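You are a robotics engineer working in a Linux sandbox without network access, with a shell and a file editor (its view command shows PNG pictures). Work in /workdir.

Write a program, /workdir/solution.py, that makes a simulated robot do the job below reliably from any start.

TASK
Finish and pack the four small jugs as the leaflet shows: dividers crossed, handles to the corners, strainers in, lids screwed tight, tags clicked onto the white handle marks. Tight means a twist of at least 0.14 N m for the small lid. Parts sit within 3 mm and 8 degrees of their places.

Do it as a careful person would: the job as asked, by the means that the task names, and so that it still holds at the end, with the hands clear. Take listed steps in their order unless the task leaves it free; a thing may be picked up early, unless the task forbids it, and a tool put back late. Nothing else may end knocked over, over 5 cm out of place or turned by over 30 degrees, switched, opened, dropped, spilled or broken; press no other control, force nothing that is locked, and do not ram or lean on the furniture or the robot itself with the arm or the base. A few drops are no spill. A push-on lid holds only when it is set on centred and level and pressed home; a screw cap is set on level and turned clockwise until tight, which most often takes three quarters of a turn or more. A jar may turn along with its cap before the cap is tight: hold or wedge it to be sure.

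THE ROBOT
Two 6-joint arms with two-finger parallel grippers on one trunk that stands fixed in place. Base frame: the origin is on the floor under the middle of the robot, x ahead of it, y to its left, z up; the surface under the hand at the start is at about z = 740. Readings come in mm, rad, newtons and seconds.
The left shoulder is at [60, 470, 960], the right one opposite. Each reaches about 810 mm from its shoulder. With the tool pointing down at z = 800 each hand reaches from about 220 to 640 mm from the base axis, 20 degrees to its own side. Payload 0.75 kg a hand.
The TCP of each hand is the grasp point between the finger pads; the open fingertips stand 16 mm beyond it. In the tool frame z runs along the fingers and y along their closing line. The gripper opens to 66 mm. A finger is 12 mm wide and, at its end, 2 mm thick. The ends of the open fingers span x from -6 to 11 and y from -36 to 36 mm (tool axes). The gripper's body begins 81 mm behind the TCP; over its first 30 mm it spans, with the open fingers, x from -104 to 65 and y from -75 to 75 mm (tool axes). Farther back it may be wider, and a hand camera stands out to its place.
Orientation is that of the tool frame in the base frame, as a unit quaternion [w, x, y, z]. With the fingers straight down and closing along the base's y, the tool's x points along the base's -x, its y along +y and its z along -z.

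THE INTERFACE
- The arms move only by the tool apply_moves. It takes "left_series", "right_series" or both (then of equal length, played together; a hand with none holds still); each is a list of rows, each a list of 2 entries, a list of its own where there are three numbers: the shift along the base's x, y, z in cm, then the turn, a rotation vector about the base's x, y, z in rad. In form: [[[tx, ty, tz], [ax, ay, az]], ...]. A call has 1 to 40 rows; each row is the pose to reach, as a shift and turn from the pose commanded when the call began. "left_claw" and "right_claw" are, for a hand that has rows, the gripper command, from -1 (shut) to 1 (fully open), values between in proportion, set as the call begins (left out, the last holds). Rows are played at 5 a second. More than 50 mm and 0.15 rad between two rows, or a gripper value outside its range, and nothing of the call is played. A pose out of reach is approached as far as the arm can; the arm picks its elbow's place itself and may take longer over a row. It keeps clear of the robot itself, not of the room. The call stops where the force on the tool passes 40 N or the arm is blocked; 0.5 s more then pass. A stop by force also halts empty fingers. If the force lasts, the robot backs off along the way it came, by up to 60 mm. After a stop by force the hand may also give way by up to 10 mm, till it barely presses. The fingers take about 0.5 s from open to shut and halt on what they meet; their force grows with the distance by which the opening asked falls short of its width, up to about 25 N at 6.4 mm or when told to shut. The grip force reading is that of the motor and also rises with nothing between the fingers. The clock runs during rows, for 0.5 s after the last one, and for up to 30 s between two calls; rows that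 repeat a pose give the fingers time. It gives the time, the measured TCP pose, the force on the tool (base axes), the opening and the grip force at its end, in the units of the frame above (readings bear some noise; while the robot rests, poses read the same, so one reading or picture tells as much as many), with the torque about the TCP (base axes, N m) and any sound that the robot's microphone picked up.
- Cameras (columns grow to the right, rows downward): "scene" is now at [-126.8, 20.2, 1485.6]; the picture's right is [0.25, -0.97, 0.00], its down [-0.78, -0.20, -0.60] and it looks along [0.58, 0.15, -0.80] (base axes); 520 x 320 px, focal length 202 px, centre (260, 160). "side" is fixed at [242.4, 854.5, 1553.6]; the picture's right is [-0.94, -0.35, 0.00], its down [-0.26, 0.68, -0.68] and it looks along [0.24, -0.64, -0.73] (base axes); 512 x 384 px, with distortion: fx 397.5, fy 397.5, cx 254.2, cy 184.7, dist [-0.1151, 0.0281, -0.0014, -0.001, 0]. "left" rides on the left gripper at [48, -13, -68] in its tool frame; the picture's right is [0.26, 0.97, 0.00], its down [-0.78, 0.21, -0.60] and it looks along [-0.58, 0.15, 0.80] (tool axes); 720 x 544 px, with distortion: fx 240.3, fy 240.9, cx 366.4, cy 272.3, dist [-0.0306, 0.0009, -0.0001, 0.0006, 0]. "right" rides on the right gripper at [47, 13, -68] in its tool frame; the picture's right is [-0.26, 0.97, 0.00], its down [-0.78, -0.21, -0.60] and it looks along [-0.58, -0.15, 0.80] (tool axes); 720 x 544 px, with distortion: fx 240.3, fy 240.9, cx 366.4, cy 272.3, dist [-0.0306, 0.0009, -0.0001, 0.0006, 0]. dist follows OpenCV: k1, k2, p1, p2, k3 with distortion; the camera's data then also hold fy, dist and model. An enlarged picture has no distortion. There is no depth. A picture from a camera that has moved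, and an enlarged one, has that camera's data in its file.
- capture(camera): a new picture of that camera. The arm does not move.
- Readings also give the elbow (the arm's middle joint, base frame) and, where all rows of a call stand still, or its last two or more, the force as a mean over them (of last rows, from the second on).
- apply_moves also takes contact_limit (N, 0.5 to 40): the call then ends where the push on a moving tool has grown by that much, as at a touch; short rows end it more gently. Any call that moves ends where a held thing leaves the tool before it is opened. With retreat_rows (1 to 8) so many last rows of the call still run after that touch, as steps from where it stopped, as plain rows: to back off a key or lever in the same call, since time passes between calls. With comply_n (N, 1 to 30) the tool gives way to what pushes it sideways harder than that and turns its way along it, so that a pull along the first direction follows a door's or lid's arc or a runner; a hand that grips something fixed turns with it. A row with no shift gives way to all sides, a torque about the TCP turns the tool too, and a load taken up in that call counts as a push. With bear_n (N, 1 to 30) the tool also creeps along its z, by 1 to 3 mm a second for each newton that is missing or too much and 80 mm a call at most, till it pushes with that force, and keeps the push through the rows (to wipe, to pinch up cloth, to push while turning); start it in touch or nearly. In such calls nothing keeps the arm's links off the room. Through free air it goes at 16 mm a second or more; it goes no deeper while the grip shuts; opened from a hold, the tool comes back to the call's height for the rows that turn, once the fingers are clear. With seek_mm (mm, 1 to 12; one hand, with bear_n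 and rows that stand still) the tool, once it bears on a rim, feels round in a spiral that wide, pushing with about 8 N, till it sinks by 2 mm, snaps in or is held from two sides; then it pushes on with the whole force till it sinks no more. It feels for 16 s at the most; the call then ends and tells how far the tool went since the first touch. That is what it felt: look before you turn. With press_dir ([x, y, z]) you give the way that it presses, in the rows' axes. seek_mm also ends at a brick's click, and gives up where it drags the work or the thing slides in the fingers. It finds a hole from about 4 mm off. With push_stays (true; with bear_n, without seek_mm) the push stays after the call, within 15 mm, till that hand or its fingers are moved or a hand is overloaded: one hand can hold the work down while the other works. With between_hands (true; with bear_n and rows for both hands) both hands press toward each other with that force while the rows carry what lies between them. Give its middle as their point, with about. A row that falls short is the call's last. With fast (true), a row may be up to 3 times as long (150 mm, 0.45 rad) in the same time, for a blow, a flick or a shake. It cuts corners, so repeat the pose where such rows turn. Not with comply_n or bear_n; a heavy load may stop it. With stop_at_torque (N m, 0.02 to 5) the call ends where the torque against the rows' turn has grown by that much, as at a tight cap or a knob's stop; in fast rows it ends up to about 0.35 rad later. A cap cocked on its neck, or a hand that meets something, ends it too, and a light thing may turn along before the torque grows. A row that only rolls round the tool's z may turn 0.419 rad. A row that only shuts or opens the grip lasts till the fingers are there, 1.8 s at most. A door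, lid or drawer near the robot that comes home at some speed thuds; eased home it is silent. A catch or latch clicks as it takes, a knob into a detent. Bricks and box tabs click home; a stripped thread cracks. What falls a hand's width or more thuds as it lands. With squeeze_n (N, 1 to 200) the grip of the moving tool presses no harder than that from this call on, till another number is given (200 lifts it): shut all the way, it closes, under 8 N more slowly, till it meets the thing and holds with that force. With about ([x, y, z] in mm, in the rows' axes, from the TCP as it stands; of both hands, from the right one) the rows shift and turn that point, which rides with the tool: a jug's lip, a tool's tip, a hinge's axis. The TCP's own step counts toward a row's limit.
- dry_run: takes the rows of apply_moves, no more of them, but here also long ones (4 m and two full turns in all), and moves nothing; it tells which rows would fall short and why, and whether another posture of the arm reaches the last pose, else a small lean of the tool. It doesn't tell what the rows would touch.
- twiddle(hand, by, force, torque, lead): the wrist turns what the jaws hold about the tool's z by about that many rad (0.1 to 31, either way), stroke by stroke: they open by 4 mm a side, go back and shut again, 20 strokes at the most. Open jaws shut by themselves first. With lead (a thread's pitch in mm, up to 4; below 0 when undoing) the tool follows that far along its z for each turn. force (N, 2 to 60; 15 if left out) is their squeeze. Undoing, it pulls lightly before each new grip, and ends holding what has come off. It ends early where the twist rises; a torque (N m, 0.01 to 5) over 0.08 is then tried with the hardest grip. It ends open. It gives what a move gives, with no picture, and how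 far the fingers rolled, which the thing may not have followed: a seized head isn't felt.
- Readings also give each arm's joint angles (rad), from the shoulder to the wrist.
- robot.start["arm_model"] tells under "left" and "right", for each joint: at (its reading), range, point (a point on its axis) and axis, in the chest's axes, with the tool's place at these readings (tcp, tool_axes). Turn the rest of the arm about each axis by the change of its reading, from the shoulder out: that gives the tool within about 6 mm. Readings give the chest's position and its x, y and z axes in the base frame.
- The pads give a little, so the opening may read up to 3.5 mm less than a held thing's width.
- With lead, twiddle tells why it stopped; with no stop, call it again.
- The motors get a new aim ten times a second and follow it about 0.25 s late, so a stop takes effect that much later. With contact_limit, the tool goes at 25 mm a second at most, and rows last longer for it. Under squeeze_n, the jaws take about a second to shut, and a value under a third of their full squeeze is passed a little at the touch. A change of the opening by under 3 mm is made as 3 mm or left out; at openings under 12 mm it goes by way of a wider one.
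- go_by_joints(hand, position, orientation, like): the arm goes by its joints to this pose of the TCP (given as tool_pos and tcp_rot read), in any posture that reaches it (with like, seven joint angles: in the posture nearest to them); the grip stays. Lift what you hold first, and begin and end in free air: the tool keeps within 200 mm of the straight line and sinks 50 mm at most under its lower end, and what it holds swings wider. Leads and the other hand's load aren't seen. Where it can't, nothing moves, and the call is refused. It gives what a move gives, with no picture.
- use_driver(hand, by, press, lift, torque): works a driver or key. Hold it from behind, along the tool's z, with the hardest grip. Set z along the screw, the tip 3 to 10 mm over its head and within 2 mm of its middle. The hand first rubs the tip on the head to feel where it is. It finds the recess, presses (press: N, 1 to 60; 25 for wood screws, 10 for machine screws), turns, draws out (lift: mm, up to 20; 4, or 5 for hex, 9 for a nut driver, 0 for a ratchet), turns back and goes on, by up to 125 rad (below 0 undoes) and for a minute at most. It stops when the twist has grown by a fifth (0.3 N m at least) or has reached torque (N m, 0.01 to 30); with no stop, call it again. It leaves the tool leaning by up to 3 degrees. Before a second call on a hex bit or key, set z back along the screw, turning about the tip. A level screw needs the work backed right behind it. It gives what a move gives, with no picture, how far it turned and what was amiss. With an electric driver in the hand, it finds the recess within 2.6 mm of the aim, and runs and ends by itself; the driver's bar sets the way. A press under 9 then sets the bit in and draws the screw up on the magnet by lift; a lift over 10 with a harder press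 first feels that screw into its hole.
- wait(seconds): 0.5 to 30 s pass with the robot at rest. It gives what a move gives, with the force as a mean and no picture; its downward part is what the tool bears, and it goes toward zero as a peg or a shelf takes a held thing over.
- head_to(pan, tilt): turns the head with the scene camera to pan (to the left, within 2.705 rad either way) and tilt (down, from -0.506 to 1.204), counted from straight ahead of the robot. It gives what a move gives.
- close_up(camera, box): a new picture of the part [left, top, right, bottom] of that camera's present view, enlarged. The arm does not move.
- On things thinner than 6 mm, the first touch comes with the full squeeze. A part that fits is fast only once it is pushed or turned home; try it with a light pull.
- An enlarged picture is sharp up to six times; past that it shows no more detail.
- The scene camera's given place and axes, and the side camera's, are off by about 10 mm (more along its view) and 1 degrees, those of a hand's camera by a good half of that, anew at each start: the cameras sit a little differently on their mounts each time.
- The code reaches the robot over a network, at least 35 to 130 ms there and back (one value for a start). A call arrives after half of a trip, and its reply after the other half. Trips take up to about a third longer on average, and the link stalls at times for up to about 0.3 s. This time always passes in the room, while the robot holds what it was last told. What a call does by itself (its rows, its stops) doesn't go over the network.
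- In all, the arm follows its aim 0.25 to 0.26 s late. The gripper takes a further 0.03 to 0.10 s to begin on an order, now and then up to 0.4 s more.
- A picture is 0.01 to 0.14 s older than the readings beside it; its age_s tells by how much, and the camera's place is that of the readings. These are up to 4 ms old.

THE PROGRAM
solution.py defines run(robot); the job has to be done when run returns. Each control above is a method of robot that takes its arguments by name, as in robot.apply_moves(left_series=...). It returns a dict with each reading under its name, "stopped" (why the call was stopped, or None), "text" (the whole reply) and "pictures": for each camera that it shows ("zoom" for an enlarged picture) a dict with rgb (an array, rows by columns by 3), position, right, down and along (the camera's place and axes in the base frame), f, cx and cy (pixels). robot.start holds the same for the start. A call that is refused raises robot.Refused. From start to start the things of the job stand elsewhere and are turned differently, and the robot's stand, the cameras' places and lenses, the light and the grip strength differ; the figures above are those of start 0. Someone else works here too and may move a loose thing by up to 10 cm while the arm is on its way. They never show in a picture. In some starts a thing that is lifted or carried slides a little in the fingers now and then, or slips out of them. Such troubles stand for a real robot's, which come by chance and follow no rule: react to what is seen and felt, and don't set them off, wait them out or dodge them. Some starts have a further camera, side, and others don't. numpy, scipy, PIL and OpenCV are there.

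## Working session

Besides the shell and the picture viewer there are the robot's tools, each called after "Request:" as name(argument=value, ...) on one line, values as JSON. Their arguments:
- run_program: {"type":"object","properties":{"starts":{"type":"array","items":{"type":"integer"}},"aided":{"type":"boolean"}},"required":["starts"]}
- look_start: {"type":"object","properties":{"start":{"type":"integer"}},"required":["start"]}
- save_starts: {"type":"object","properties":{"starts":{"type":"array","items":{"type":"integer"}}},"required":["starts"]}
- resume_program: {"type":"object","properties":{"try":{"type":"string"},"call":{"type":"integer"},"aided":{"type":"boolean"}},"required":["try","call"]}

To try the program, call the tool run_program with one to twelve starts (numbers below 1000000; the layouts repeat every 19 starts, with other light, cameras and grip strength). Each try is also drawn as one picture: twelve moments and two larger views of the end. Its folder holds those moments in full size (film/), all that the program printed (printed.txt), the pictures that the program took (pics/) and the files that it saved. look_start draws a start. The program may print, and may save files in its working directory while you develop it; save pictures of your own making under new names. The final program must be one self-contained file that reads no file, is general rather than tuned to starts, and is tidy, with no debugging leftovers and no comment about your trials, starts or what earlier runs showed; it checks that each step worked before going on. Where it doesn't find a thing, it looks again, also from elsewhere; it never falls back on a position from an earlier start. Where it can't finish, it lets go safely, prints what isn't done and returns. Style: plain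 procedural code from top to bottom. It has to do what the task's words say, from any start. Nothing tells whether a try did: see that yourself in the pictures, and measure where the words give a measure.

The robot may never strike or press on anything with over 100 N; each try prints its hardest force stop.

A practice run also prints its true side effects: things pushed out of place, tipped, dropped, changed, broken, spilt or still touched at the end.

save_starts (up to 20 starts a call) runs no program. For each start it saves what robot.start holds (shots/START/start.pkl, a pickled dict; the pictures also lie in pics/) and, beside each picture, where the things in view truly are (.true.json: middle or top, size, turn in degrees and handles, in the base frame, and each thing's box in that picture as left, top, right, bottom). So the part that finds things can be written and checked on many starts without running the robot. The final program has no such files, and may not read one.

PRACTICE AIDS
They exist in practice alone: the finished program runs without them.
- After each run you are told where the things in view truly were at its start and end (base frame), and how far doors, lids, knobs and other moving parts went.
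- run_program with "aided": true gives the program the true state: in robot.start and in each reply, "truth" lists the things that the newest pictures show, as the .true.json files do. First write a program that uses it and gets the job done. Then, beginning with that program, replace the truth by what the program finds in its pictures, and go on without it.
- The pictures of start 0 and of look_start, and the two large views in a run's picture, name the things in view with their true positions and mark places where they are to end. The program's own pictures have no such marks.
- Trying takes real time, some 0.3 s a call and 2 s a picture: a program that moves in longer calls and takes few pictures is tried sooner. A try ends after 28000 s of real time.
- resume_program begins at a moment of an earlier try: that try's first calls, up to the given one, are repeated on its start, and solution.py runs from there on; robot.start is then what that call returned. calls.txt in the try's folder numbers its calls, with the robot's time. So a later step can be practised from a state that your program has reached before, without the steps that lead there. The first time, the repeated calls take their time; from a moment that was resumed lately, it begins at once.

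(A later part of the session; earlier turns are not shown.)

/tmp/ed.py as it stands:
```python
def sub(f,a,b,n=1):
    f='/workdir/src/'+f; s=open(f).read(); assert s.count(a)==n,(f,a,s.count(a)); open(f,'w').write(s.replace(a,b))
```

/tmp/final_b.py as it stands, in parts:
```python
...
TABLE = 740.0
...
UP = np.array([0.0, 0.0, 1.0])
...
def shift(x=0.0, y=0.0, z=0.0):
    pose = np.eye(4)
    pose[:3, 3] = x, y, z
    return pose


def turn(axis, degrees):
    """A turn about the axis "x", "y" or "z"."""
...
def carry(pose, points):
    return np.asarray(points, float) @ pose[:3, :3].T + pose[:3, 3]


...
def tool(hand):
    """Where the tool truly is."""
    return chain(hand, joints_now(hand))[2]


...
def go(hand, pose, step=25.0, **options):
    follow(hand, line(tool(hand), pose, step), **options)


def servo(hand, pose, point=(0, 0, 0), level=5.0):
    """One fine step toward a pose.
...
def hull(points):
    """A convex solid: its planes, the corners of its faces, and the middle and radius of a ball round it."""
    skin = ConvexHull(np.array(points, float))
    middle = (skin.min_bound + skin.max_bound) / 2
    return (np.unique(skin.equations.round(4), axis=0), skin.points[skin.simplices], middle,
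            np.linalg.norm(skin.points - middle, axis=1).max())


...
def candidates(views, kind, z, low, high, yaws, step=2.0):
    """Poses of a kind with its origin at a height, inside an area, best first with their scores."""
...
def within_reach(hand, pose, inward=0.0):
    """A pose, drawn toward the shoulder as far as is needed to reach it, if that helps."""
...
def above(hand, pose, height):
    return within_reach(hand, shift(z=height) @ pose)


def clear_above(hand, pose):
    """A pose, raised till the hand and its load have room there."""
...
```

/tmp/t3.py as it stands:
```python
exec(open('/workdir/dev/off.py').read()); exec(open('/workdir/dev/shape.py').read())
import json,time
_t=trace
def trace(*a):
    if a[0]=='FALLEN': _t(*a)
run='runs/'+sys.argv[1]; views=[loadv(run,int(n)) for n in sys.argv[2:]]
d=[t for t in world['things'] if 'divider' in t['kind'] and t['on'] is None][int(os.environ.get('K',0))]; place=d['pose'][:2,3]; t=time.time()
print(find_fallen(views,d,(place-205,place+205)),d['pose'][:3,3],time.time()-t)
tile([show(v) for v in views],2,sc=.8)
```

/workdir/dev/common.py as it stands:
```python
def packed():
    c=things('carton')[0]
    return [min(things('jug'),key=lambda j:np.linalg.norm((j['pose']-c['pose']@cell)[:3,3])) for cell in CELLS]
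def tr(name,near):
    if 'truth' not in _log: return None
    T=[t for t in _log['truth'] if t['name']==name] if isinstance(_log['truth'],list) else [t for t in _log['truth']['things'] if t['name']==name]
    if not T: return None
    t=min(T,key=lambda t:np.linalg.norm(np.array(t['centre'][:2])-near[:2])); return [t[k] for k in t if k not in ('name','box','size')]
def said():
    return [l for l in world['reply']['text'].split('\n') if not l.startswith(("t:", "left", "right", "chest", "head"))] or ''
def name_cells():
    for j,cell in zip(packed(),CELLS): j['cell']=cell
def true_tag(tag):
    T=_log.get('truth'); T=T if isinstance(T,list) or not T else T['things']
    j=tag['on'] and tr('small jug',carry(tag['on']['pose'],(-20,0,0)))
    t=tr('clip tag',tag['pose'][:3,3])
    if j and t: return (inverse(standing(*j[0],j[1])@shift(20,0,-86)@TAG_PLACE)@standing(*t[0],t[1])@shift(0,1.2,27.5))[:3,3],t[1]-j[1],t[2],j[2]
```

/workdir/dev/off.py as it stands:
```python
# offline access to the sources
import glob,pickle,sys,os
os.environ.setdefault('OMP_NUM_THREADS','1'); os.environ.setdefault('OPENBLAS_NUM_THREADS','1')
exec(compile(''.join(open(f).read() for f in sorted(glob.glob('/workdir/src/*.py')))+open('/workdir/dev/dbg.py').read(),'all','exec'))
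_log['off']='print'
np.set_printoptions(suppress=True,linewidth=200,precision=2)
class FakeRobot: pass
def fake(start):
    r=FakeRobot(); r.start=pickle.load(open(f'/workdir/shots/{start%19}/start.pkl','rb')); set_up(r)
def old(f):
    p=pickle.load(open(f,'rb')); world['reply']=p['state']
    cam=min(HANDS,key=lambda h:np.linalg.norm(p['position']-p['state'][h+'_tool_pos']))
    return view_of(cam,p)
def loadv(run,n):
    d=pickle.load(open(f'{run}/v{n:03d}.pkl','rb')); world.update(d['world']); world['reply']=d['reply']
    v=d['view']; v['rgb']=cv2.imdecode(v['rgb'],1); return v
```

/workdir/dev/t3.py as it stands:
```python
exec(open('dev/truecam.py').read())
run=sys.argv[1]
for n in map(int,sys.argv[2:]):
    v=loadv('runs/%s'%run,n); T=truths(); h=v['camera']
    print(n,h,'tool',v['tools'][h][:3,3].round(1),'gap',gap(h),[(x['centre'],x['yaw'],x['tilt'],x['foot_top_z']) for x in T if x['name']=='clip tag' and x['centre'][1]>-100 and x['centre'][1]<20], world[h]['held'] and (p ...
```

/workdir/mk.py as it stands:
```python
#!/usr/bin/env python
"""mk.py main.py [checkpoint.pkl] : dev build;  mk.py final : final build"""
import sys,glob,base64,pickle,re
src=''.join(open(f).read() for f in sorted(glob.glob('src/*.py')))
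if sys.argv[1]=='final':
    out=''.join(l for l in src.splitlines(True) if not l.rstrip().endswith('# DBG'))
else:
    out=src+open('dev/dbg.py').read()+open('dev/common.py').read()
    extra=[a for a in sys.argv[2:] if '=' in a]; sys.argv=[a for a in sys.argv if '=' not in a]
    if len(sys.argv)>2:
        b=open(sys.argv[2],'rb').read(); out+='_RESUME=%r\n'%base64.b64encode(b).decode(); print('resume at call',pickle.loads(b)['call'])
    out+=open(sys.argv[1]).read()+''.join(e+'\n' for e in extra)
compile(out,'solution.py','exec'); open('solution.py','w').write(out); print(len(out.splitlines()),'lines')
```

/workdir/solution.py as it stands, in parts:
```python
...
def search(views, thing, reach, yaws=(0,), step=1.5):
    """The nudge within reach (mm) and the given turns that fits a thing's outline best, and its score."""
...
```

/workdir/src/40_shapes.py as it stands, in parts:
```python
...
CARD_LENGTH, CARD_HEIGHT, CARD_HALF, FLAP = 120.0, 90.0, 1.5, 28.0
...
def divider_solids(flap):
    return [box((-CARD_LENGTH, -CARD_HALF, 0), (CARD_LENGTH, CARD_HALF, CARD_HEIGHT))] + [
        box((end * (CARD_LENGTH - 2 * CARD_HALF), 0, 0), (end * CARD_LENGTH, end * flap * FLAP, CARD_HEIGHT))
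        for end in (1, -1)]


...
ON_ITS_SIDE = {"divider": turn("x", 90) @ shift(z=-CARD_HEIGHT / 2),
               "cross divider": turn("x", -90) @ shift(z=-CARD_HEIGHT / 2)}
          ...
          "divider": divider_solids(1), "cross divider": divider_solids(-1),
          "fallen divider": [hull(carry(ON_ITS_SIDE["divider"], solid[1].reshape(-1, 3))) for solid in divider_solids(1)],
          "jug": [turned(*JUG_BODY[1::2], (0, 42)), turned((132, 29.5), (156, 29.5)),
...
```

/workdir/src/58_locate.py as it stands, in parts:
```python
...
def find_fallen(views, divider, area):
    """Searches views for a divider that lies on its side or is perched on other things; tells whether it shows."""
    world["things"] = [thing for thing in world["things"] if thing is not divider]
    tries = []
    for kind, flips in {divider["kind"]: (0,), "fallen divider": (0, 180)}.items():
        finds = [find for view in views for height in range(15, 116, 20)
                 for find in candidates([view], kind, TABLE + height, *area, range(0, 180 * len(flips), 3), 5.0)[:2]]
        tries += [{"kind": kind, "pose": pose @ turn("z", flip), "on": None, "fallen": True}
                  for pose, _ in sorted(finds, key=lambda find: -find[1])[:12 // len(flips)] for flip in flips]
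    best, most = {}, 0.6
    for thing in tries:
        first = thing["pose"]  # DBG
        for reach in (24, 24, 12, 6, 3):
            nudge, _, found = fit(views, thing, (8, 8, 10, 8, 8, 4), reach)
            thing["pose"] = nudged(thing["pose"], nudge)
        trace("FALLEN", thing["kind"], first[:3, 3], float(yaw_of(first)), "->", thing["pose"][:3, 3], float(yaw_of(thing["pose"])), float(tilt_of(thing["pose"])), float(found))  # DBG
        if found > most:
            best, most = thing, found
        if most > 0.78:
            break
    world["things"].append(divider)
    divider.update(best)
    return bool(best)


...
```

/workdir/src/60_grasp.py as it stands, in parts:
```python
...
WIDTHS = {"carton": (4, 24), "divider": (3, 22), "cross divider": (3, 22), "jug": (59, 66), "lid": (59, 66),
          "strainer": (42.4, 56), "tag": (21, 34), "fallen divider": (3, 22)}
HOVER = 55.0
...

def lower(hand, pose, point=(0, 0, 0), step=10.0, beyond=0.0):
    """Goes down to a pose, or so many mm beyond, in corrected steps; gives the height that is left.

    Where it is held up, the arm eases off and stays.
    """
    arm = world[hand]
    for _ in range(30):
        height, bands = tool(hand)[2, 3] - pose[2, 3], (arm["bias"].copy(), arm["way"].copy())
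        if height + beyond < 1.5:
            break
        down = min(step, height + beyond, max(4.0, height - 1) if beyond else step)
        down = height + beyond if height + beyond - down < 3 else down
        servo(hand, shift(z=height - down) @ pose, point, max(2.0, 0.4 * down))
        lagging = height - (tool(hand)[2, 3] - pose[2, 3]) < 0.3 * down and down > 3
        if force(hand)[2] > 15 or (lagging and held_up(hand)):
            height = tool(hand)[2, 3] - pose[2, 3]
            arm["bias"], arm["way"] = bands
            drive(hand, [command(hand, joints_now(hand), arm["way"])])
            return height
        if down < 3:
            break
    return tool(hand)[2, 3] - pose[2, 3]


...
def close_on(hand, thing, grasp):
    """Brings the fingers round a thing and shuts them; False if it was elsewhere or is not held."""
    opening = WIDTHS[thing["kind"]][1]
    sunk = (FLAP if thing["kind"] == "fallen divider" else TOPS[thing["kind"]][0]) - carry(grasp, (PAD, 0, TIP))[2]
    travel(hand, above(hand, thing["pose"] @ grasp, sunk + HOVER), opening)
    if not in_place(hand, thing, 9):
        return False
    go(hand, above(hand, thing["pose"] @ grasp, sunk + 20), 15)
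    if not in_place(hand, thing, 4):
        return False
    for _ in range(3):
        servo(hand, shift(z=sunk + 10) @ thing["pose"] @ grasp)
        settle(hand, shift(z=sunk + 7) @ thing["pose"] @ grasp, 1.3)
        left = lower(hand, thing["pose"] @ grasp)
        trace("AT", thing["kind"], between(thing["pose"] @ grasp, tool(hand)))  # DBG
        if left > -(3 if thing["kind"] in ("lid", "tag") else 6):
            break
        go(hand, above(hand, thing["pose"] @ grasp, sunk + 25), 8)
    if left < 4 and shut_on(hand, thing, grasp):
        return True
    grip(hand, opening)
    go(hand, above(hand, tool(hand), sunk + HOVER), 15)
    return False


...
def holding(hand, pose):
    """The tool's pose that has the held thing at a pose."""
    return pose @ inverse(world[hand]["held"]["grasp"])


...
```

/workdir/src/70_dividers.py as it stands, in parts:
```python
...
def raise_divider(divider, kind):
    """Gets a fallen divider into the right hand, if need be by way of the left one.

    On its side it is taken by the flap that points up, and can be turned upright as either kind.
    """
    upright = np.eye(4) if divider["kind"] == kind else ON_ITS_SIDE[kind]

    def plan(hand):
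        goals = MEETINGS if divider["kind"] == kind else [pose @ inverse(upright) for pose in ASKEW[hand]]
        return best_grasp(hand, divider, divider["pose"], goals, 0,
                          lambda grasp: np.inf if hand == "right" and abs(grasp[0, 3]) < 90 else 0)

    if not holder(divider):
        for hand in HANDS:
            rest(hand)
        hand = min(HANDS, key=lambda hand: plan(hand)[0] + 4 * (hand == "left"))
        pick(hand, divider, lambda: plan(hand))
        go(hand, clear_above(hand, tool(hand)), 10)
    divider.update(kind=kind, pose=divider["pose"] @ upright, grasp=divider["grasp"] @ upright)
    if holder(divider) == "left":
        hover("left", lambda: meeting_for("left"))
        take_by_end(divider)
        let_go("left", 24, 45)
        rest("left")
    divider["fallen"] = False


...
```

```bash
cd /workdir; grep -n -E "found|FALLEN|match|TROUBLE|STEP" runs/075_start77/log.txt | grep -v " fit " | cut -c1-200 | sed -n 1,70p; ls runs/075_start77 | tr '\n' ' '
```

```text
1:200.4 STEP lift
7:205.1 match cross divider [ 607.23 -105.94  740.7 ] -86.00 0.04 by [-0.2  -0.36  0.01 -0.02 -0.04  0.11] found 0.99 0.99
11:206.9 match cross divider [ 606.61 -106.23  739.55] -86.01 0.07 by [-0.62 -0.29 -1.15 -0.07 -0.01 -0.01] found 1.00 1.00
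30:227.3 match cross divider [ 607.67 -106.51  740.73] -86.20 0.02 by [-1.52 -1.58  0.73  0.01 -0.02 -0.2 ] found 1.00 1.00
34:231.8 STEP mid
40:236.0 match cross divider [ 607.89 -106.65  740.74] -86.24 0.04 by [ 0.21 -0.14  0.01 -0.01 -0.04 -0.04] found 0.97 0.97
44:237.7 match cross divider [ 607.83 -106.56  740.46] -86.24 0.06 by [-0.06  0.09 -0.28 -0.01 -0.06 -0.  ] found 1.00 1.00
71:261.0 match cross divider [447.55 -58.92 740.  ] -86.26 0.00 by [0. 0. 0. 0. 0. 0.] found 0.00 0.16
73:261.0 found cross divider (409 -48 -91: 0.48) (407 -92 -91: 0.31) (411 -6 -91: 0.30) (405 -166 -91: 0.25) (457 -98 -90: 0.24)
82:261.0 match cross divider [409.55 -48.92 740.  ] -92.00 0.00 by [0. 0. 0. 0. 0. 0.] found 0.00 0.44
91:261.0 match cross divider [407.55 -92.92 740.  ] -92.00 0.00 by [0. 0. 0. 0. 0. 0.] found 0.00 0.18
102:266.5 match cross divider [447.55 -58.92 740.  ] -86.26 0.00 by [0. 0. 0. 0. 0. 0.] found 0.00 0.17
104:266.5 found cross divider (410 -27 -91: 0.36) (408 -75 -91: 0.27) (412 24 -91: 0.26) (448 -59 -90: 0.22) (412 72 -90: 0.21)
113:266.5 match cross divider [410.55 -27.92 740.  ] -92.00 0.00 by [0. 0. 0. 0. 0. 0.] found 0.00 0.08
122:266.5 match cross divider [408.55 -75.92 740.  ] -92.00 0.00 by [0. 0. 0. 0. 0. 0.] found 0.00 0.10
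126:271.8 found cross divider (411 -10 -91: 0.29) (409 -52 -91: 0.28) (413 33 -91: 0.23) (407 -98 -92: 0.23) (415 73 -92: 0.18)
135:271.8 match cross divider [411.55 -10.92 740.  ] -92.00 0.00 by [0. 0. 0. 0. 0. 0.] found 0.00 0.00
144:271.8 match cross divider [409.43 -49.85 735.88] -92.24 0.00 by [-0.12  3.07 -4.12 -0.    0.   -0.24] found 0.50 0.20
148:277.4 found cross divider (410 -17 -91: 0.38) (408 -79 -91: 0.33) (412 56 -90: 0.24) (406 -139 -91: 0.24) (448 -99 -90: 0.22)
157:277.4 match cross divider [410.55 -17.92 740.  ] -92.00 0.00 by [0. 0. 0. 0. 0. 0.] found 0.00 0.14
166:277.4 match cross divider [408.55 -79.92 740.  ] -92.00 0.00 by [0. 0. 0. 0. 0. 0.] found 0.00 0.09
172:277.4 FALLEN cross divider [407.55 -48.92 755.  ] 87.00 -> [420.08 -48.93 738.08] 88.16 6.68 0.32
178:277.4 FALLEN cross divider [407.55 -53.92 755.  ] 87.00 -> [420.08 -48.95 738.11] 88.16 6.69 0.32
184:277.4 FALLEN cross divider [407.55 -48.92 775.  ] 87.00 -> [441.45 -50.28 743.09] 88.13 20.72 0.41
190:277.4 FALLEN cross divider [407.55  -8.92 775.  ] 87.00 -> [419.42  13.23 746.35] 89.27 11.40 0.22
196:277.4 FALLEN cross divider [402.55 -43.92 815.  ] 87.00 -> [412.76 -36.34 805.56] 89.17 10.67 0.29
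202:277.4 FALLEN cross divider [537.55 -53.92 855.  ] 177.00 -> [547.83 -39.97 854.15] 175.21 9.81 0.17
208:277.4 FALLEN cross divider [407.55 -53.92 775.  ] 87.00 -> [430.1  -49.18 739.61] 88.18 13.12 0.35
214:277.4 FALLEN cross divider [ 402.55 -113.92  775.  ] 87.00 -> [ 414.55 -134.93  748.79] 87.31 10.33 0.20
220:277.4 FALLEN cross divider [422.55 -83.92 835.  ] 87.00 -> [443.03 -87.87 840.25] 87.55 19.00 0.17
226:277.4 FALLEN cross divider [407.55 -58.92 755.  ] 87.00 -> [441.49 -50.28 743.11] 88.13 20.74 0.42
232:277.4 FALLEN cross divider [ 417.55 -178.92  835.  ] 87.00 -> [ 435.4  -174.21  846.05] 90.07 11.15 0.18
238:277.4 FALLEN cross divider [542.55 -53.92 835.  ] 177.00 -> [531.65 -37.2  837.65] -179.90 15.41 0.16
244:277.4 FALLEN fallen divider [487.55 -98.92 835.  ] 90.00 -> [497.7  -67.97 814.84] 89.23 15.13 0.13
250:277.4 FALLEN fallen divider [487.55 -98.92 835.  ] -90.00 -> [488.97 -98.79 832.44] -90.74 39.76 0.07
256:277.4 FALLEN fallen divider [422.55 -98.92 815.  ] -90.00 -> [ 425.1  -111.2   791.94] -85.58 24.19 0.15
262:277.4 FALLEN fallen divider [422.55 -98.92 815.  ] 90.00 -> [427.76 -94.3  807.03] 90.49 16.25 0.12
268:277.4 FALLEN fallen divider [ 482.55 -128.92  855.  ] 90.00 -> [ 489.89 -110.35  837.8 ] 92.16 30.65 0.14
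274:277.4 FALLEN fallen divider [ 482.55 -128.92  855.  ] -90.00 -> [ 475.04 -126.02  875.57] -91.60 45.44 0.09
280:277.4 FALLEN fallen divider [ 407.55 -218.92  855.  ] 93.00 -> [ 407.35 -216.67  847.59] 87.51 5.30 0.14
286:277.4 FALLEN fallen divider [ 407.55 -218.92  855.  ] -87.00 -> [ 408.54 -228.68  844.65] -91.82 5.13 0.12
292:277.4 FALLEN fallen divider [ 407.55 -238.92  835.  ] -93.00 -> [ 406.75 -245.13  841.38] -90.46 3.86 0.16
298:277.4 FALLEN fallen divider [ 407.55 -238.92  835.  ] 87.00 -> [ 418.57 -248.79  812.49] 87.46 5.26 0.17
304:277.4 FALLEN fallen divider [482.55 -68.92 855.  ] 90.00 -> [491.55 -57.92 832.74] 92.34 32.97 0.14
310:277.4 FALLEN fallen divider [482.55 -68.92 855.  ] -90.00 -> [482.02 -68.86 862.81] -89.76 36.26 0.06
314:311.2 found cross divider (409 -48 -91: 0.36) (411 5 -91: 0.29) (413 47 -91: 0.22) (409 -92 -90: 0.22) (449 -104 -90: 0.21)
323:311.2 match cross divider [409.55 -48.92 740.  ] -92.00 0.00 by [0. 0. 0. 0. 0. 0.] found 0.00 0.06
332:311.2 match cross divider [411.55   5.08 740.  ] -92.00 0.00 by [0. 0. 0. 0. 0. 0.] found 0.00 0.10
338:311.2 FALLEN cross divider [407.55 -53.92 755.  ] 87.00 -> [431.22 -48.88 740.55] 88.06 13.93 0.30
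344:311.2 FALLEN cross divider [407.55  -8.92 775.  ] 87.00 -> [419.09  14.41 744.77] 88.64 7.60 0.36
350:311.2 FALLEN cross divider [402.55 -43.92 815.  ] 87.00 -> [408.49 -35.7  805.07] 87.02 6.65 0.19
356:311.2 FALLEN cross divider [537.55 -53.92 855.  ] 177.00 -> [548.66 -39.28 854.56] 175.02 10.48 0.15
362:311.2 FALLEN cross divider [407.55 -48.92 775.  ] 87.00 -> [431.21 -48.9  740.55] 88.06 13.93 0.30
368:311.2 FALLEN cross divider [407.55 -53.92 775.  ] 87.00 -> [420.03 -47.2  738.71] 88.04 6.83 0.30
374:311.2 FALLEN cross divider [422.55 -83.92 835.  ] 87.00 -> [427.84 -81.44 845.99] 90.37 6.17 0.14
380:311.2 FALLEN cross divider [407.55 -58.92 755.  ] 87.00 -> [431.22 -48.89 740.56] 88.06 13.94 0.30
386:311.2 FALLEN cross divider [542.55 -53.92 835.  ] 177.00 -> [531.03 -37.38 835.47] 179.23 14.12 0.15
392:311.2 FALLEN cross divider [407.55 -28.92 795.  ] 87.00 -> [419.17 -22.99 738.02] 88.06 5.73 0.22
398:311.2 FALLEN cross divider [407.55 -58.92 755.  ] 87.00 -> [431.22 -48.89 740.56] 88.06 13.94 0.30
404:311.2 FALLEN cross divider [402.55 -53.92 795.  ] 87.00 -> [431.22 -48.88 740.55] 88.06 13.94 0.30
410:311.2 FALLEN fallen divider [422.55 -98.92 815.  ] -90.00 -> [ 424.74 -111.58  792.71] -84.80 25.41 0.20
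416:311.2 FALLEN fallen divider [422.55 -98.92 815.  ] 90.00 -> [423.7  -89.31 806.98] 88.37 5.50 0.12
422:311.2 FALLEN fallen divider [ 412.55 -103.92  835.  ] -90.00 -> [ 415.86 -100.04  834.41] -92.72 10.99 0.07
428:311.2 FALLEN fallen divider [ 412.55 -103.92  835.  ] 90.00 -> [ 422.85 -100.53  804.49] 88.60 2.13 0.09
434:311.2 FALLEN fallen divider [482.55 -68.92 855.  ] 90.00 -> [491.72 -57.46 831.61] 92.10 33.68 0.15
440:311.2 FALLEN fallen divider [482.55 -68.92 855.  ] -90.00 -> [492.14 -74.32 834.57] -84.30 31.08 0.11
446:311.2 FALLEN fallen divider [632.55  41.08 855.  ] 90.00 -> [686.18  40.96 809.94] 106.52 49.38 0.33
452:311.2 FALLEN fallen divider [632.55  41.08 855.  ] -90.00 -> [677.83  47.23 810.65] -85.41 13.52 0.25
458:311.2 FALLEN fallen divider [407.55 -63.92 855.  ] -90.00 -> [411.8  -65.55 847.67] -88.87 10.95 0.14
464:311.2 FALLEN fallen divider [407.55 -63.92 855.  ] 90.00 -> [417.09 -77.99 860.65] 96.20 34.16 0.18
calls.txt cp_d131.pkl film film.png log.txt pics printed.txt solution.py v038.pkl v039.pkl v040.pkl v041.pkl v042.pkl v043.pkl v044.pkl v045.pkl v046.pkl v047.pkl v048.pkl v049.pkl v050.pkl v051.pkl v052.pkl v053.pkl v054.pkl v055.pkl v056.pkl v057.pkl v058.pkl v059.pkl v060.pkl v061.pkl v062.pkl v063.pkl v064.pkl v065.pkl v066.pkl v067.pkl v068.pkl v069.pkl v070.pkl v071.pkl v072.pkl v073.pkl v074.pkl v075.pkl v076.pkl v077.pkl v078.pkl v079.pkl v080.pkl v081.pkl v082.pkl 
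```

```bash
cd /workdir; cat > /tmp/e1.py <<'EOF'
exec(open('/tmp/ed.py').read())
sub('src/58_locate.py','''    tries = []
    for kind, flips in {divider["kind"]: (0,), "fallen divider": (0, 180)}.items():
        finds = [find for view in views for height in range(15, 116, 20)
                 for find in candidates([view], kind, TABLE + height, *area, range(0, 180 * len(flips), 3), 5.0)[:2]]
        tries += [{"kind": kind, "pose": pose @ turn("z", flip), "on": None, "fallen": True}
                  for pose, _ in sorted(finds, key=lambda find: -find[1])[:12 // len(flips)] for flip in flips]
''','''    leaning = [shift(z=CARD_HEIGHT) @ turn("x", lean) @ shift(z=-CARD_HEIGHT) for lean in (0, 25, -25)]
    tries = []
    for kind, yaws, ways in ((divider["kind"], 180, leaning), ("fallen divider", 360, [np.eye(4), turn("z", 180)])):
        finds = [find for view in views for height in range(-5, 116, 20)
                 for find in candidates([view], kind, TABLE + height, *area, range(0, yaws, 3), 5.0)[:2]]
        tries += [{"kind": kind, "pose": pose @ way, "on": None, "fallen": True}
                  for pose, _ in sorted(finds, key=lambda find: -find[1])[:8] for way in ways]
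''')
EOF
python /tmp/e1.py; python - <<'EOF'
import pickle
for n in range(44,66):
    d=pickle.load(open(f'/workdir/runs/075_start77/v{n:03d}.pkl','rb')); print(n,d['view']['focus'].round(),d['reply']['t'],d['view']['camera'])
EOF
```

```text
44 [240. 241.] 261.0 right
45 [240. 241.] 261.0 right
46 [365. 365.] 261.0 right
47 [464. 464.] 266.5 right
48 [240. 241.] 266.5 right
49 [486. 486.] 266.5 right
50 [300. 300.] 266.5 right
51 [240. 241.] 271.8 right
52 [448. 448.] 271.8 right
53 [490. 490.] 271.8 right
54 [240. 241.] 277.4 right
55 [387. 387.] 277.4 right
56 [400. 400.] 277.4 right
57 [240. 241.] 311.2 right
58 [536. 536.] 311.2 right
59 [570. 570.] 311.2 right
60 [240. 241.] 345.6 right
61 [506. 506.] 345.6 right
62 [522. 522.] 345.6 right
63 [506. 506.] 381.6 right
64 [240. 241.] 381.6 right
65 [478. 478.] 381.6 rightTraceback (most recent call last):
  File "/tmp/e1.py", line 2, in <module>
    sub('src/58_locate.py','''    tries = []
    ~~~^^^^^^^^^^^^^^^^^^^^^^^^^^^^^^^^^^^^^
        for kind, flips in {divider["kind"]: (0,), "fallen divider": (0, 180)}.items():
        ^^^^^^^^^^^^^^^^^^^^^^^^^^^^^^^^^^^^^^^^^^^^^^^^^^^^^^^^^^^^^^^^^^^^^^^^^^^^^^^
    ...<10 lines>...
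                      for pose, _ in sorted(finds, key=lambda find: -find[1])[:8] for way in ways]
                      ^^^^^^^^^^^^^^^^^^^^^^^^^^^^^^^^^^^^^^^^^^^^^^^^^^^^^^^^^^^^^^^^^^^^^^^^^^^^
    ''')
    ^^^^
  File "<string>", line 2, in sub
FileNotFoundError: [Errno 2] No such file or directory: '/workdir/src/src/58_locate.py'
```

```bash
cd /workdir; cat /tmp/ed.py; sed -i "s#'src/58#'58#" /tmp/e1.py; python /tmp/e1.py; K=0 python /tmp/t3.py 075_start77 44 48 51 54 2>&1 | cut -c1-200
```

```text
def sub(f,a,b,n=1):
    f='/workdir/src/'+f; s=open(f).read(); assert s.count(a)==n,(f,a,s.count(a)); open(f,'w').write(s.replace(a,b))
FALLEN cross divider [407.55 -48.92 755.  ] 87.00 -> [420.08 -48.93 738.08] 88.16 6.68 0.32
FALLEN cross divider [369.57 -46.93 763.43] 87.00 -> [418.62 -48.62 737.77] 88.17 5.73 0.35
FALLEN cross divider [445.54 -50.91 763.43] 87.00 -> [451.88 -51.92 748.02] 88.01 28.03 0.84
True [451.88 -51.92 748.02] 8.048307657241821
```

View /tmp/m.png

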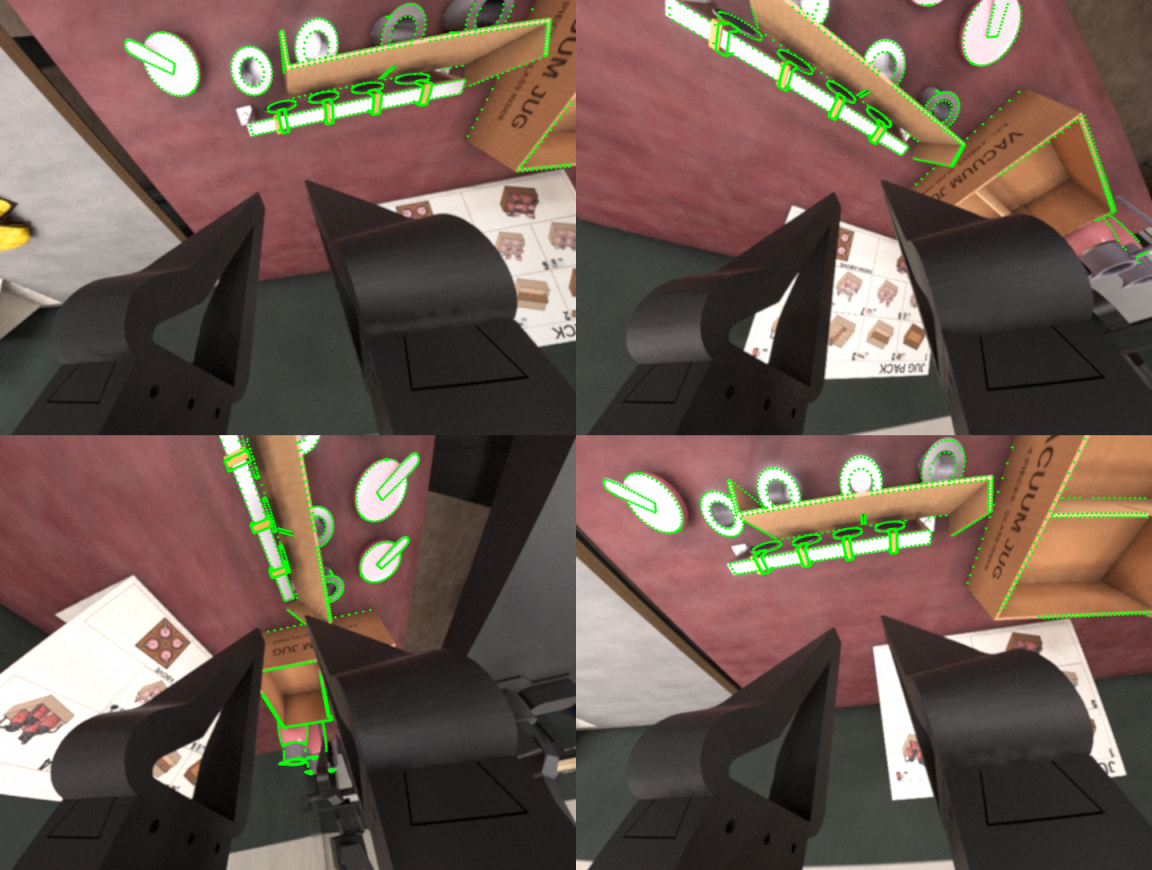

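```bash
cd /workdir; cat > /tmp/e2.py <<'EOF'
exec(open('/tmp/ed.py').read())
sub('60_grasp.py','''def lower(hand, pose, point=(0, 0, 0), step=10.0, beyond=0.0):
    """Goes down to a pose, or so many mm beyond, in corrected steps; gives the height that is left.
''','''def lower(hand, pose, point=(0, 0, 0), step=10.0, beyond=0.0, up=UP):
    """Goes down along up to a pose, or so many mm beyond, in corrected steps; gives the height that is left.
''')
sub('60_grasp.py','''servo(hand, shift(z=height - down) @ pose, point, max(2.0, 0.4 * down))''','''servo(hand, shift(*(height - down) * up / up[2]) @ pose, point, max(2.0, 0.4 * down))''')
sub('60_grasp.py','''    opening = WIDTHS[thing["kind"]][1]
    sunk =''','''    def over(height):
        return thing["pose"] @ shift(z=height) @ grasp

    opening = WIDTHS[thing["kind"]][1]
    sunk =''')
sub('60_grasp.py','''above(hand, thing["pose"] @ grasp, sunk + HOVER)''','''within_reach(hand, over(sunk + HOVER))''')
sub('60_grasp.py','''above(hand, thing["pose"] @ grasp, sunk + 20)''','''within_reach(hand, over(sunk + 20))''')
sub('60_grasp.py','''above(hand, thing["pose"] @ grasp, sunk + 25)''','''within_reach(hand, over(sunk + 25))''')
sub('60_grasp.py','''shift(z=sunk + 10) @ thing["pose"] @ grasp''','''over(sunk + 10)''')
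sub('60_grasp.py','''shift(z=sunk + 7) @ thing["pose"] @ grasp''','''over(sunk + 7)''')
sub('60_grasp.py','''left = lower(hand, thing["pose"] @ grasp)''','''left = lower(hand, over(0), up=thing["pose"][:3, 2])''')
sub('70_dividers.py','''        go(hand, clear_above(hand, tool(hand)), 10)
''','''        go(hand, within_reach(hand, holding(hand, divider["pose"] @ shift(z=70))), 10)
        go(hand, clear_above(hand, tool(hand)), 10)
''')
sub('40_shapes.py','''          "fallen divider": [hull(carry(ON_ITS_SIDE["divider"], solid[1].reshape(-1, 3))) for solid in divider_solids(1)],''',
'''          "fallen divider": [hull(carry(ON_ITS_SIDE["divider"], part[1].reshape(-1, 3))) for part in divider_solids(1)],''')
EOF
python /tmp/e2.py; python mk.py dev/drop.py runs/075_start77/cp_d131.pkl "_DROPS=['mid','end']" "_KIND='cross divider'"
```

```text
resume at call 131
2542 lines
```

Request:
resume_program(try="075_start77", call=131)

```text
start 77: the program ran to its end; ended at 411 s after 106 calls; force stops 0; side effects: none; picture: runs/076_start77/film.png
truly, at the start (base frame, mm): display carton middle [470.0, 215.0, 790.0], turned -89.0 degrees; card divider middle [519.0, -61.0, 785.0], turned -88.0 degrees; card divider middle [606.0, -98.0, 785.0], turned -85.0 degrees; small jug middle [379.0, 427.0, 826.0], turned 9.0 degrees; tea strainer middle [402.0, 40.0, 767.0], turned -102.0 degrees; small jug middle [357.0, 587.0, 826.0], turned 2.0 degrees; tea strainer middle [404.0, -43.0, 767.0], turned -83.0 degrees; small jug middle [560.0, 432.0, 826.0], turned -8.0 degrees; tea strainer middle [400.0, -129.0, 767.0], turned -85.0 degrees; small jug middle [536.0, 600.0, 826.0], turned -38.0 degrees; tea strainer middle [407.0, -199.0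, 767.0], turned -100.0 degrees; small lid middle [311.0, 36.0, 756.0], turned 38.0 degrees; clip tag middle [460.0, -14.0, 780.0], turned -90.0 degrees; small lid middle [311.0, -52.0, 756.0], turned 32.0 degrees; clip tag middle [460.0, -68.0, 780.0], turned -90.0 degrees; small lid middle [312.0, -141.0, 756.0], turned 43.0 degrees
truly, at the end (base frame, mm): display carton middle [449.0, 256.0, 790.0], turned -95.0 degrees; card divider middle [449.0, 256.0, 789.0], turned -94.0 degrees; card divider middle [450.0, 256.0, 789.0], turned -5.0 degrees; small jug middle [378.0, 430.0, 826.0], turned 8.0 degrees; tea strainer middle [401.0, 40.0, 767.0], turned -102.0 degrees; small jug middle [357.0, 587.0, 826.0], turned 2.0 degrees; tea strainer middle [399.0, -43.0, 767.0], turned -81.0 degrees; small jug middle [560.0, 432.0, 826.0], turned -8.0 degrees; tea strainer middle [399.0, -129.0, 767.0], turned -85.0 degrees; small jug middle [536.0, 600.0, 826.0], turned -38.0 degrees; tea strainer middle [407.0, -199.0, 767.0], turned -100.0 degrees; small lid middle [311.0, 36.0, 756.0], turned 38.0 degrees; clip tag middle [460.0, -14.0, 780.0], turned -93.0 degrees; small lid middle [311.0, -52.0, 756.0], turned 32.0 degrees; clip tag middle [459.0, -69.0, 780.0], turned -90.0 degrees; small lid middle [312.0, -141.0, 756.0], turned 43.0 degrees
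found cross divider [452. -48. 748.] 88 30 290
handed over end 346
put
```

```bash
cd /workdir; python mk.py dev/drop.py runs/072_start80/cp_s02.pkl "_DROPS=[(380,130,880,0),(430,230,870,15),(330,200,880,0),'end']"
```

```text
resume at call 49
2541 lines
```

Request:
resume_program(try="072_start80", call=49)

```text
start 80: the program ran to its end; ended at 275 s after 69 calls; force stops 0; side effects: none; picture: runs/077_start80/film.png
truly, at the start (base frame, mm): display carton middle [473.0, 220.0, 790.0], turned -90.0 degrees; card divider middle [525.0, -91.0, 785.0], turned -91.0 degrees; card divider middle [607.0, -93.0, 785.0], turned -94.0 degrees; small jug middle [338.0, 416.0, 826.0], turned -10.0 degrees; tea strainer middle [397.0, 20.0, 767.0], turned -90.0 degrees; small jug middle [336.0, 530.0, 826.0], turned 1.0 degrees; tea strainer middle [397.0, -55.0, 767.0], turned -86.0 degrees; small jug middle [528.0, 442.0, 826.0], turned -18.0 degrees; tea strainer middle [397.0, -141.0, 767.0], turned -95.0 degrees; small jug middle [554.0, 622.0, 826.0], turned 24.0 degrees; tea strainer middle [404.0, -220.0, 767.0], turned -76.0 degrees; small lid middle [311.0, 36.0, 756.0], turned 38.0 degrees; clip tag middle [460.0, -14.0, 780.0], turned -90.0 degrees; small lid middle [311.0, -52.0, 756.0], turned 32.0 degrees; clip tag middle [460.0, -68.0, 780.0], turned -90.0 degrees; small lid middle [312.0, -141.0, 756.0], turned 43.0 degrees
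truly, at the end (base frame, mm): display carton middle [468.0, 226.0, 790.0], turned -90.0 degrees; card divider middle [432.0, 167.0, 807.0], turned -79.0 degrees; card divider middle [607.0, -93.0, 785.0], turned -94.0 degrees; small jug middle [338.0, 416.0, 826.0], turned -10.0 degrees; tea strainer middle [397.0, 20.0, 767.0], turned -90.0 degrees; small jug middle [336.0, 530.0, 826.0], turned 1.0 degrees; tea strainer middle [397.0, -55.0, 767.0], turned -86.0 degrees; small jug middle [528.0, 442.0, 826.0], turned -18.0 degrees; tea strainer middle [397.0, -141.0, 767.0], turned -95.0 degrees; small jug middle [554.0, 622.0, 826.0], turned 24.0 degrees; tea strainer middle [404.0, -220.0, 767.0], turned -76.0 degrees; small lid middle [311.0, 36.0, 756.0], turned 38.0 degrees; clip tag middle [460.0, -14.0, 780.0], turned -90.0 degrees; small lid middle [311.0, -52.0, 756.0], turned 32.0 degrees; clip tag middle [460.0, -68.0, 780.0], turned -90.0 degrees; small lid middle [312.0, -141.0, 756.0], turned 43.0 degrees
handed over (380, 130, 880, 0) 161
found fallen divider [435. 169. 809.] 100 29 221
TROUBLE (430, 230, 870, 15) the left hand could not take a fallen divider
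TROUBLE (330, 200, 880, 0) the left hand could not take a fallen divider
TROUBLE end the left hand could not take a fallen divider
```

View /workdir/runs/077_start80/film.png

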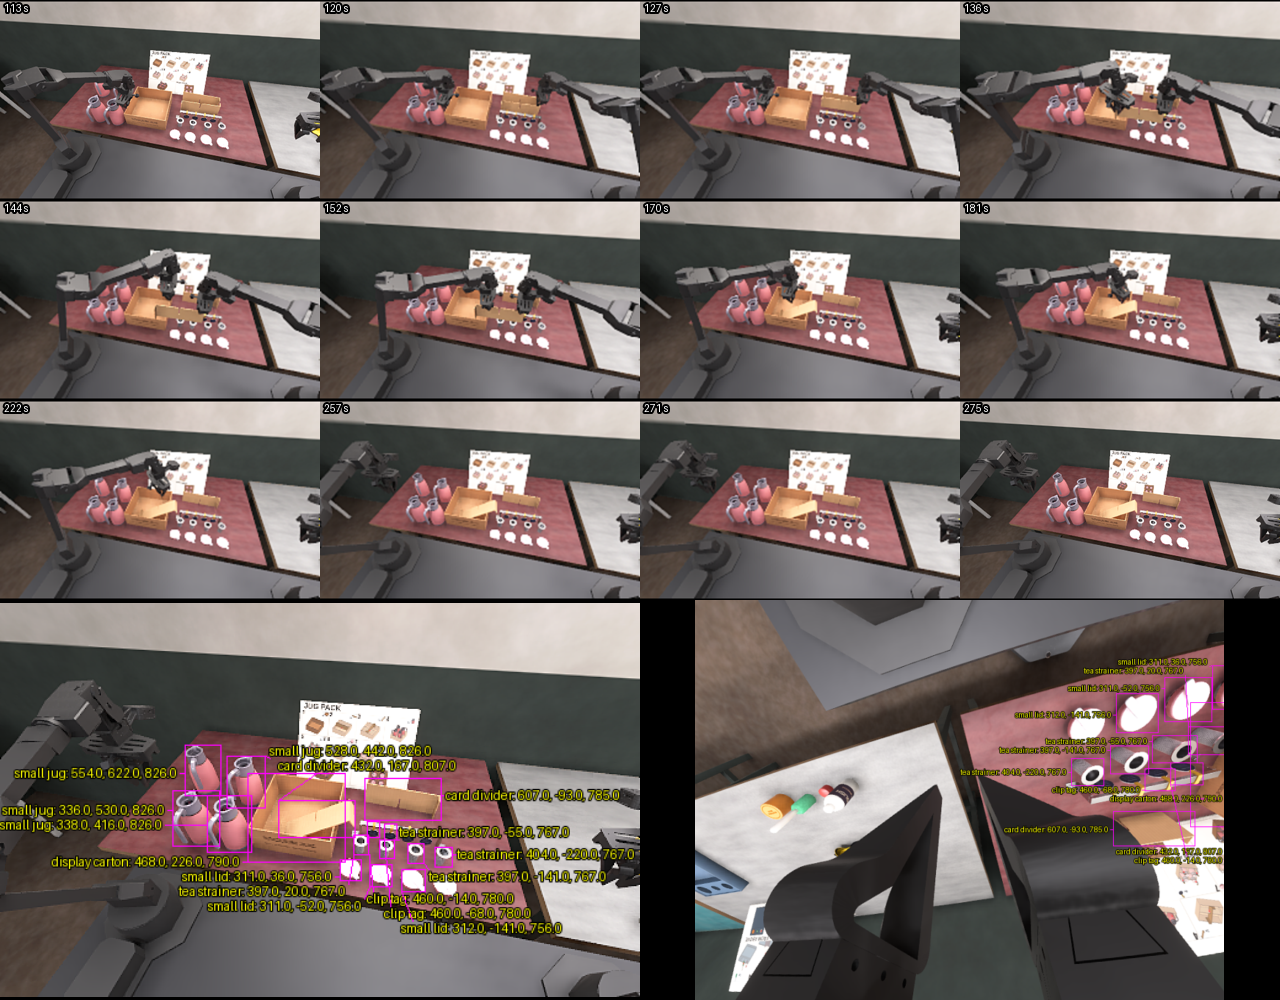

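```bash
cd /workdir; grep -E "FALLEN|PICK|TROUBLE|STEP" runs/077_start80/log.txt | cut -c1-200 | tail -12; ls runs/077_start80 | tail -5
```

```text
221.9 FALLEN fallen divider [441.89 151.94 815.  ] 108.00 -> [435.42 168.82 809.43] 100.10 29.07 0.65
221.9 FALLEN fallen divider [426.89 166.94 855.  ] 108.00 -> [433.71 168.8  819.07] 103.07 17.29 0.27
221.9 FALLEN fallen divider [426.89 166.94 855.  ] -72.00 -> [425.39 182.04 830.55] -74.38 10.72 0.09
221.9 FALLEN fallen divider [441.89 166.94 795.  ] 108.00 -> [433.75 168.8  818.98] 103.07 17.32 0.26
221.9 FALLEN fallen divider [441.89 166.94 795.  ] -72.00 -> [431.12 175.98 814.69] -77.69 21.89 0.21
221.9 FALLEN fallen divider [441.89 151.94 815.  ] 111.00 -> [435.42 168.82 809.43] 100.10 29.07 0.65
221.9 FALLEN fallen divider [441.89 151.94 815.  ] -69.00 -> [431.14 176.01 814.71] -77.70 21.89 0.21
221.9 FALLEN fallen divider [436.89 166.94 815.  ] 108.00 -> [433.72 168.8  819.02] 103.07 17.32 0.27
221.9 FALLEN fallen divider [436.89 166.94 815.  ] -72.00 -> [431.1  175.96 814.72] -77.69 21.90 0.21
221.9 STEP (430, 230, 870, 15)
261.8 STEP (330, 200, 880, 0)
266.4 STEP end
v033.pkl
v034.pkl
v035.pkl
v036.pkl
v037.pkl
```

```bash
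cd /workdir; cat > dev/lint.py <<'EOF'
import ast,builtins,re
s=open('/workdir/solution.py').read(); t=ast.parse(s)
for i,l in enumerate(s.splitlines(),1):
    if len(l)>120: print('long',i,len(l))
    if re.search(r'DBG|trace\(|keep\(|_FAR|_TILT|true_',l): print('dbg',i,l)
top=set()
for n in t.body:
    if isinstance(n,(ast.FunctionDef,ast.ClassDef)): top.add(n.name)
    elif isinstance(n,(ast.Import,ast.ImportFrom)): top|={(a.asname or a.name).split('.')[0] for a in n.names}
    elif isinstance(n,ast.Assign): top|={x.id for tg in n.targets for x in ast.walk(tg) if isinstance(x,ast.Name)}
loads={x.id for x in ast.walk(t) if isinstance(x,ast.Name) and isinstance(x.ctx,ast.Load)}
print('unused top',top-loads-{'run'})
for n in t.body:
    st={x.id for x in ast.walk(n) if isinstance(x,ast.Name) and isinstance(x.ctx,ast.Store)}|{a.arg for x in ast.walk(n) if isinstance(x,ast.arguments) for a in x.args+x.kwonlyargs+[y for y in (x.vararg,x.kwarg) if y]}|{x.name for x in ast.walk(n) if isinstance(x,(ast.FunctionDef,ast.ExceptHandler)) and x.name}
    ld={x.id for x in ast.walk(n) if isinstance(x,ast.Name) and isinstance(x.ctx,ast.Load)}
    und=ld-st-top-set(dir(builtins))
    if und: print('undefined',getattr(n,'name',n.lineno),und)
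    if isinstance(n,ast.FunctionDef):
        un=st-ld-{'_',n.name}
        if un: print('unused local',n.name,un)
EOF
python mk.py final; python dev/lint.py; cp solution.py /tmp/final_c.py; cp -r src /tmp/src_bak_078
```

```text
2382 lines
unused top set()
unused local rail_outline {'eye'}
unused local fetch {'grasp'}
```

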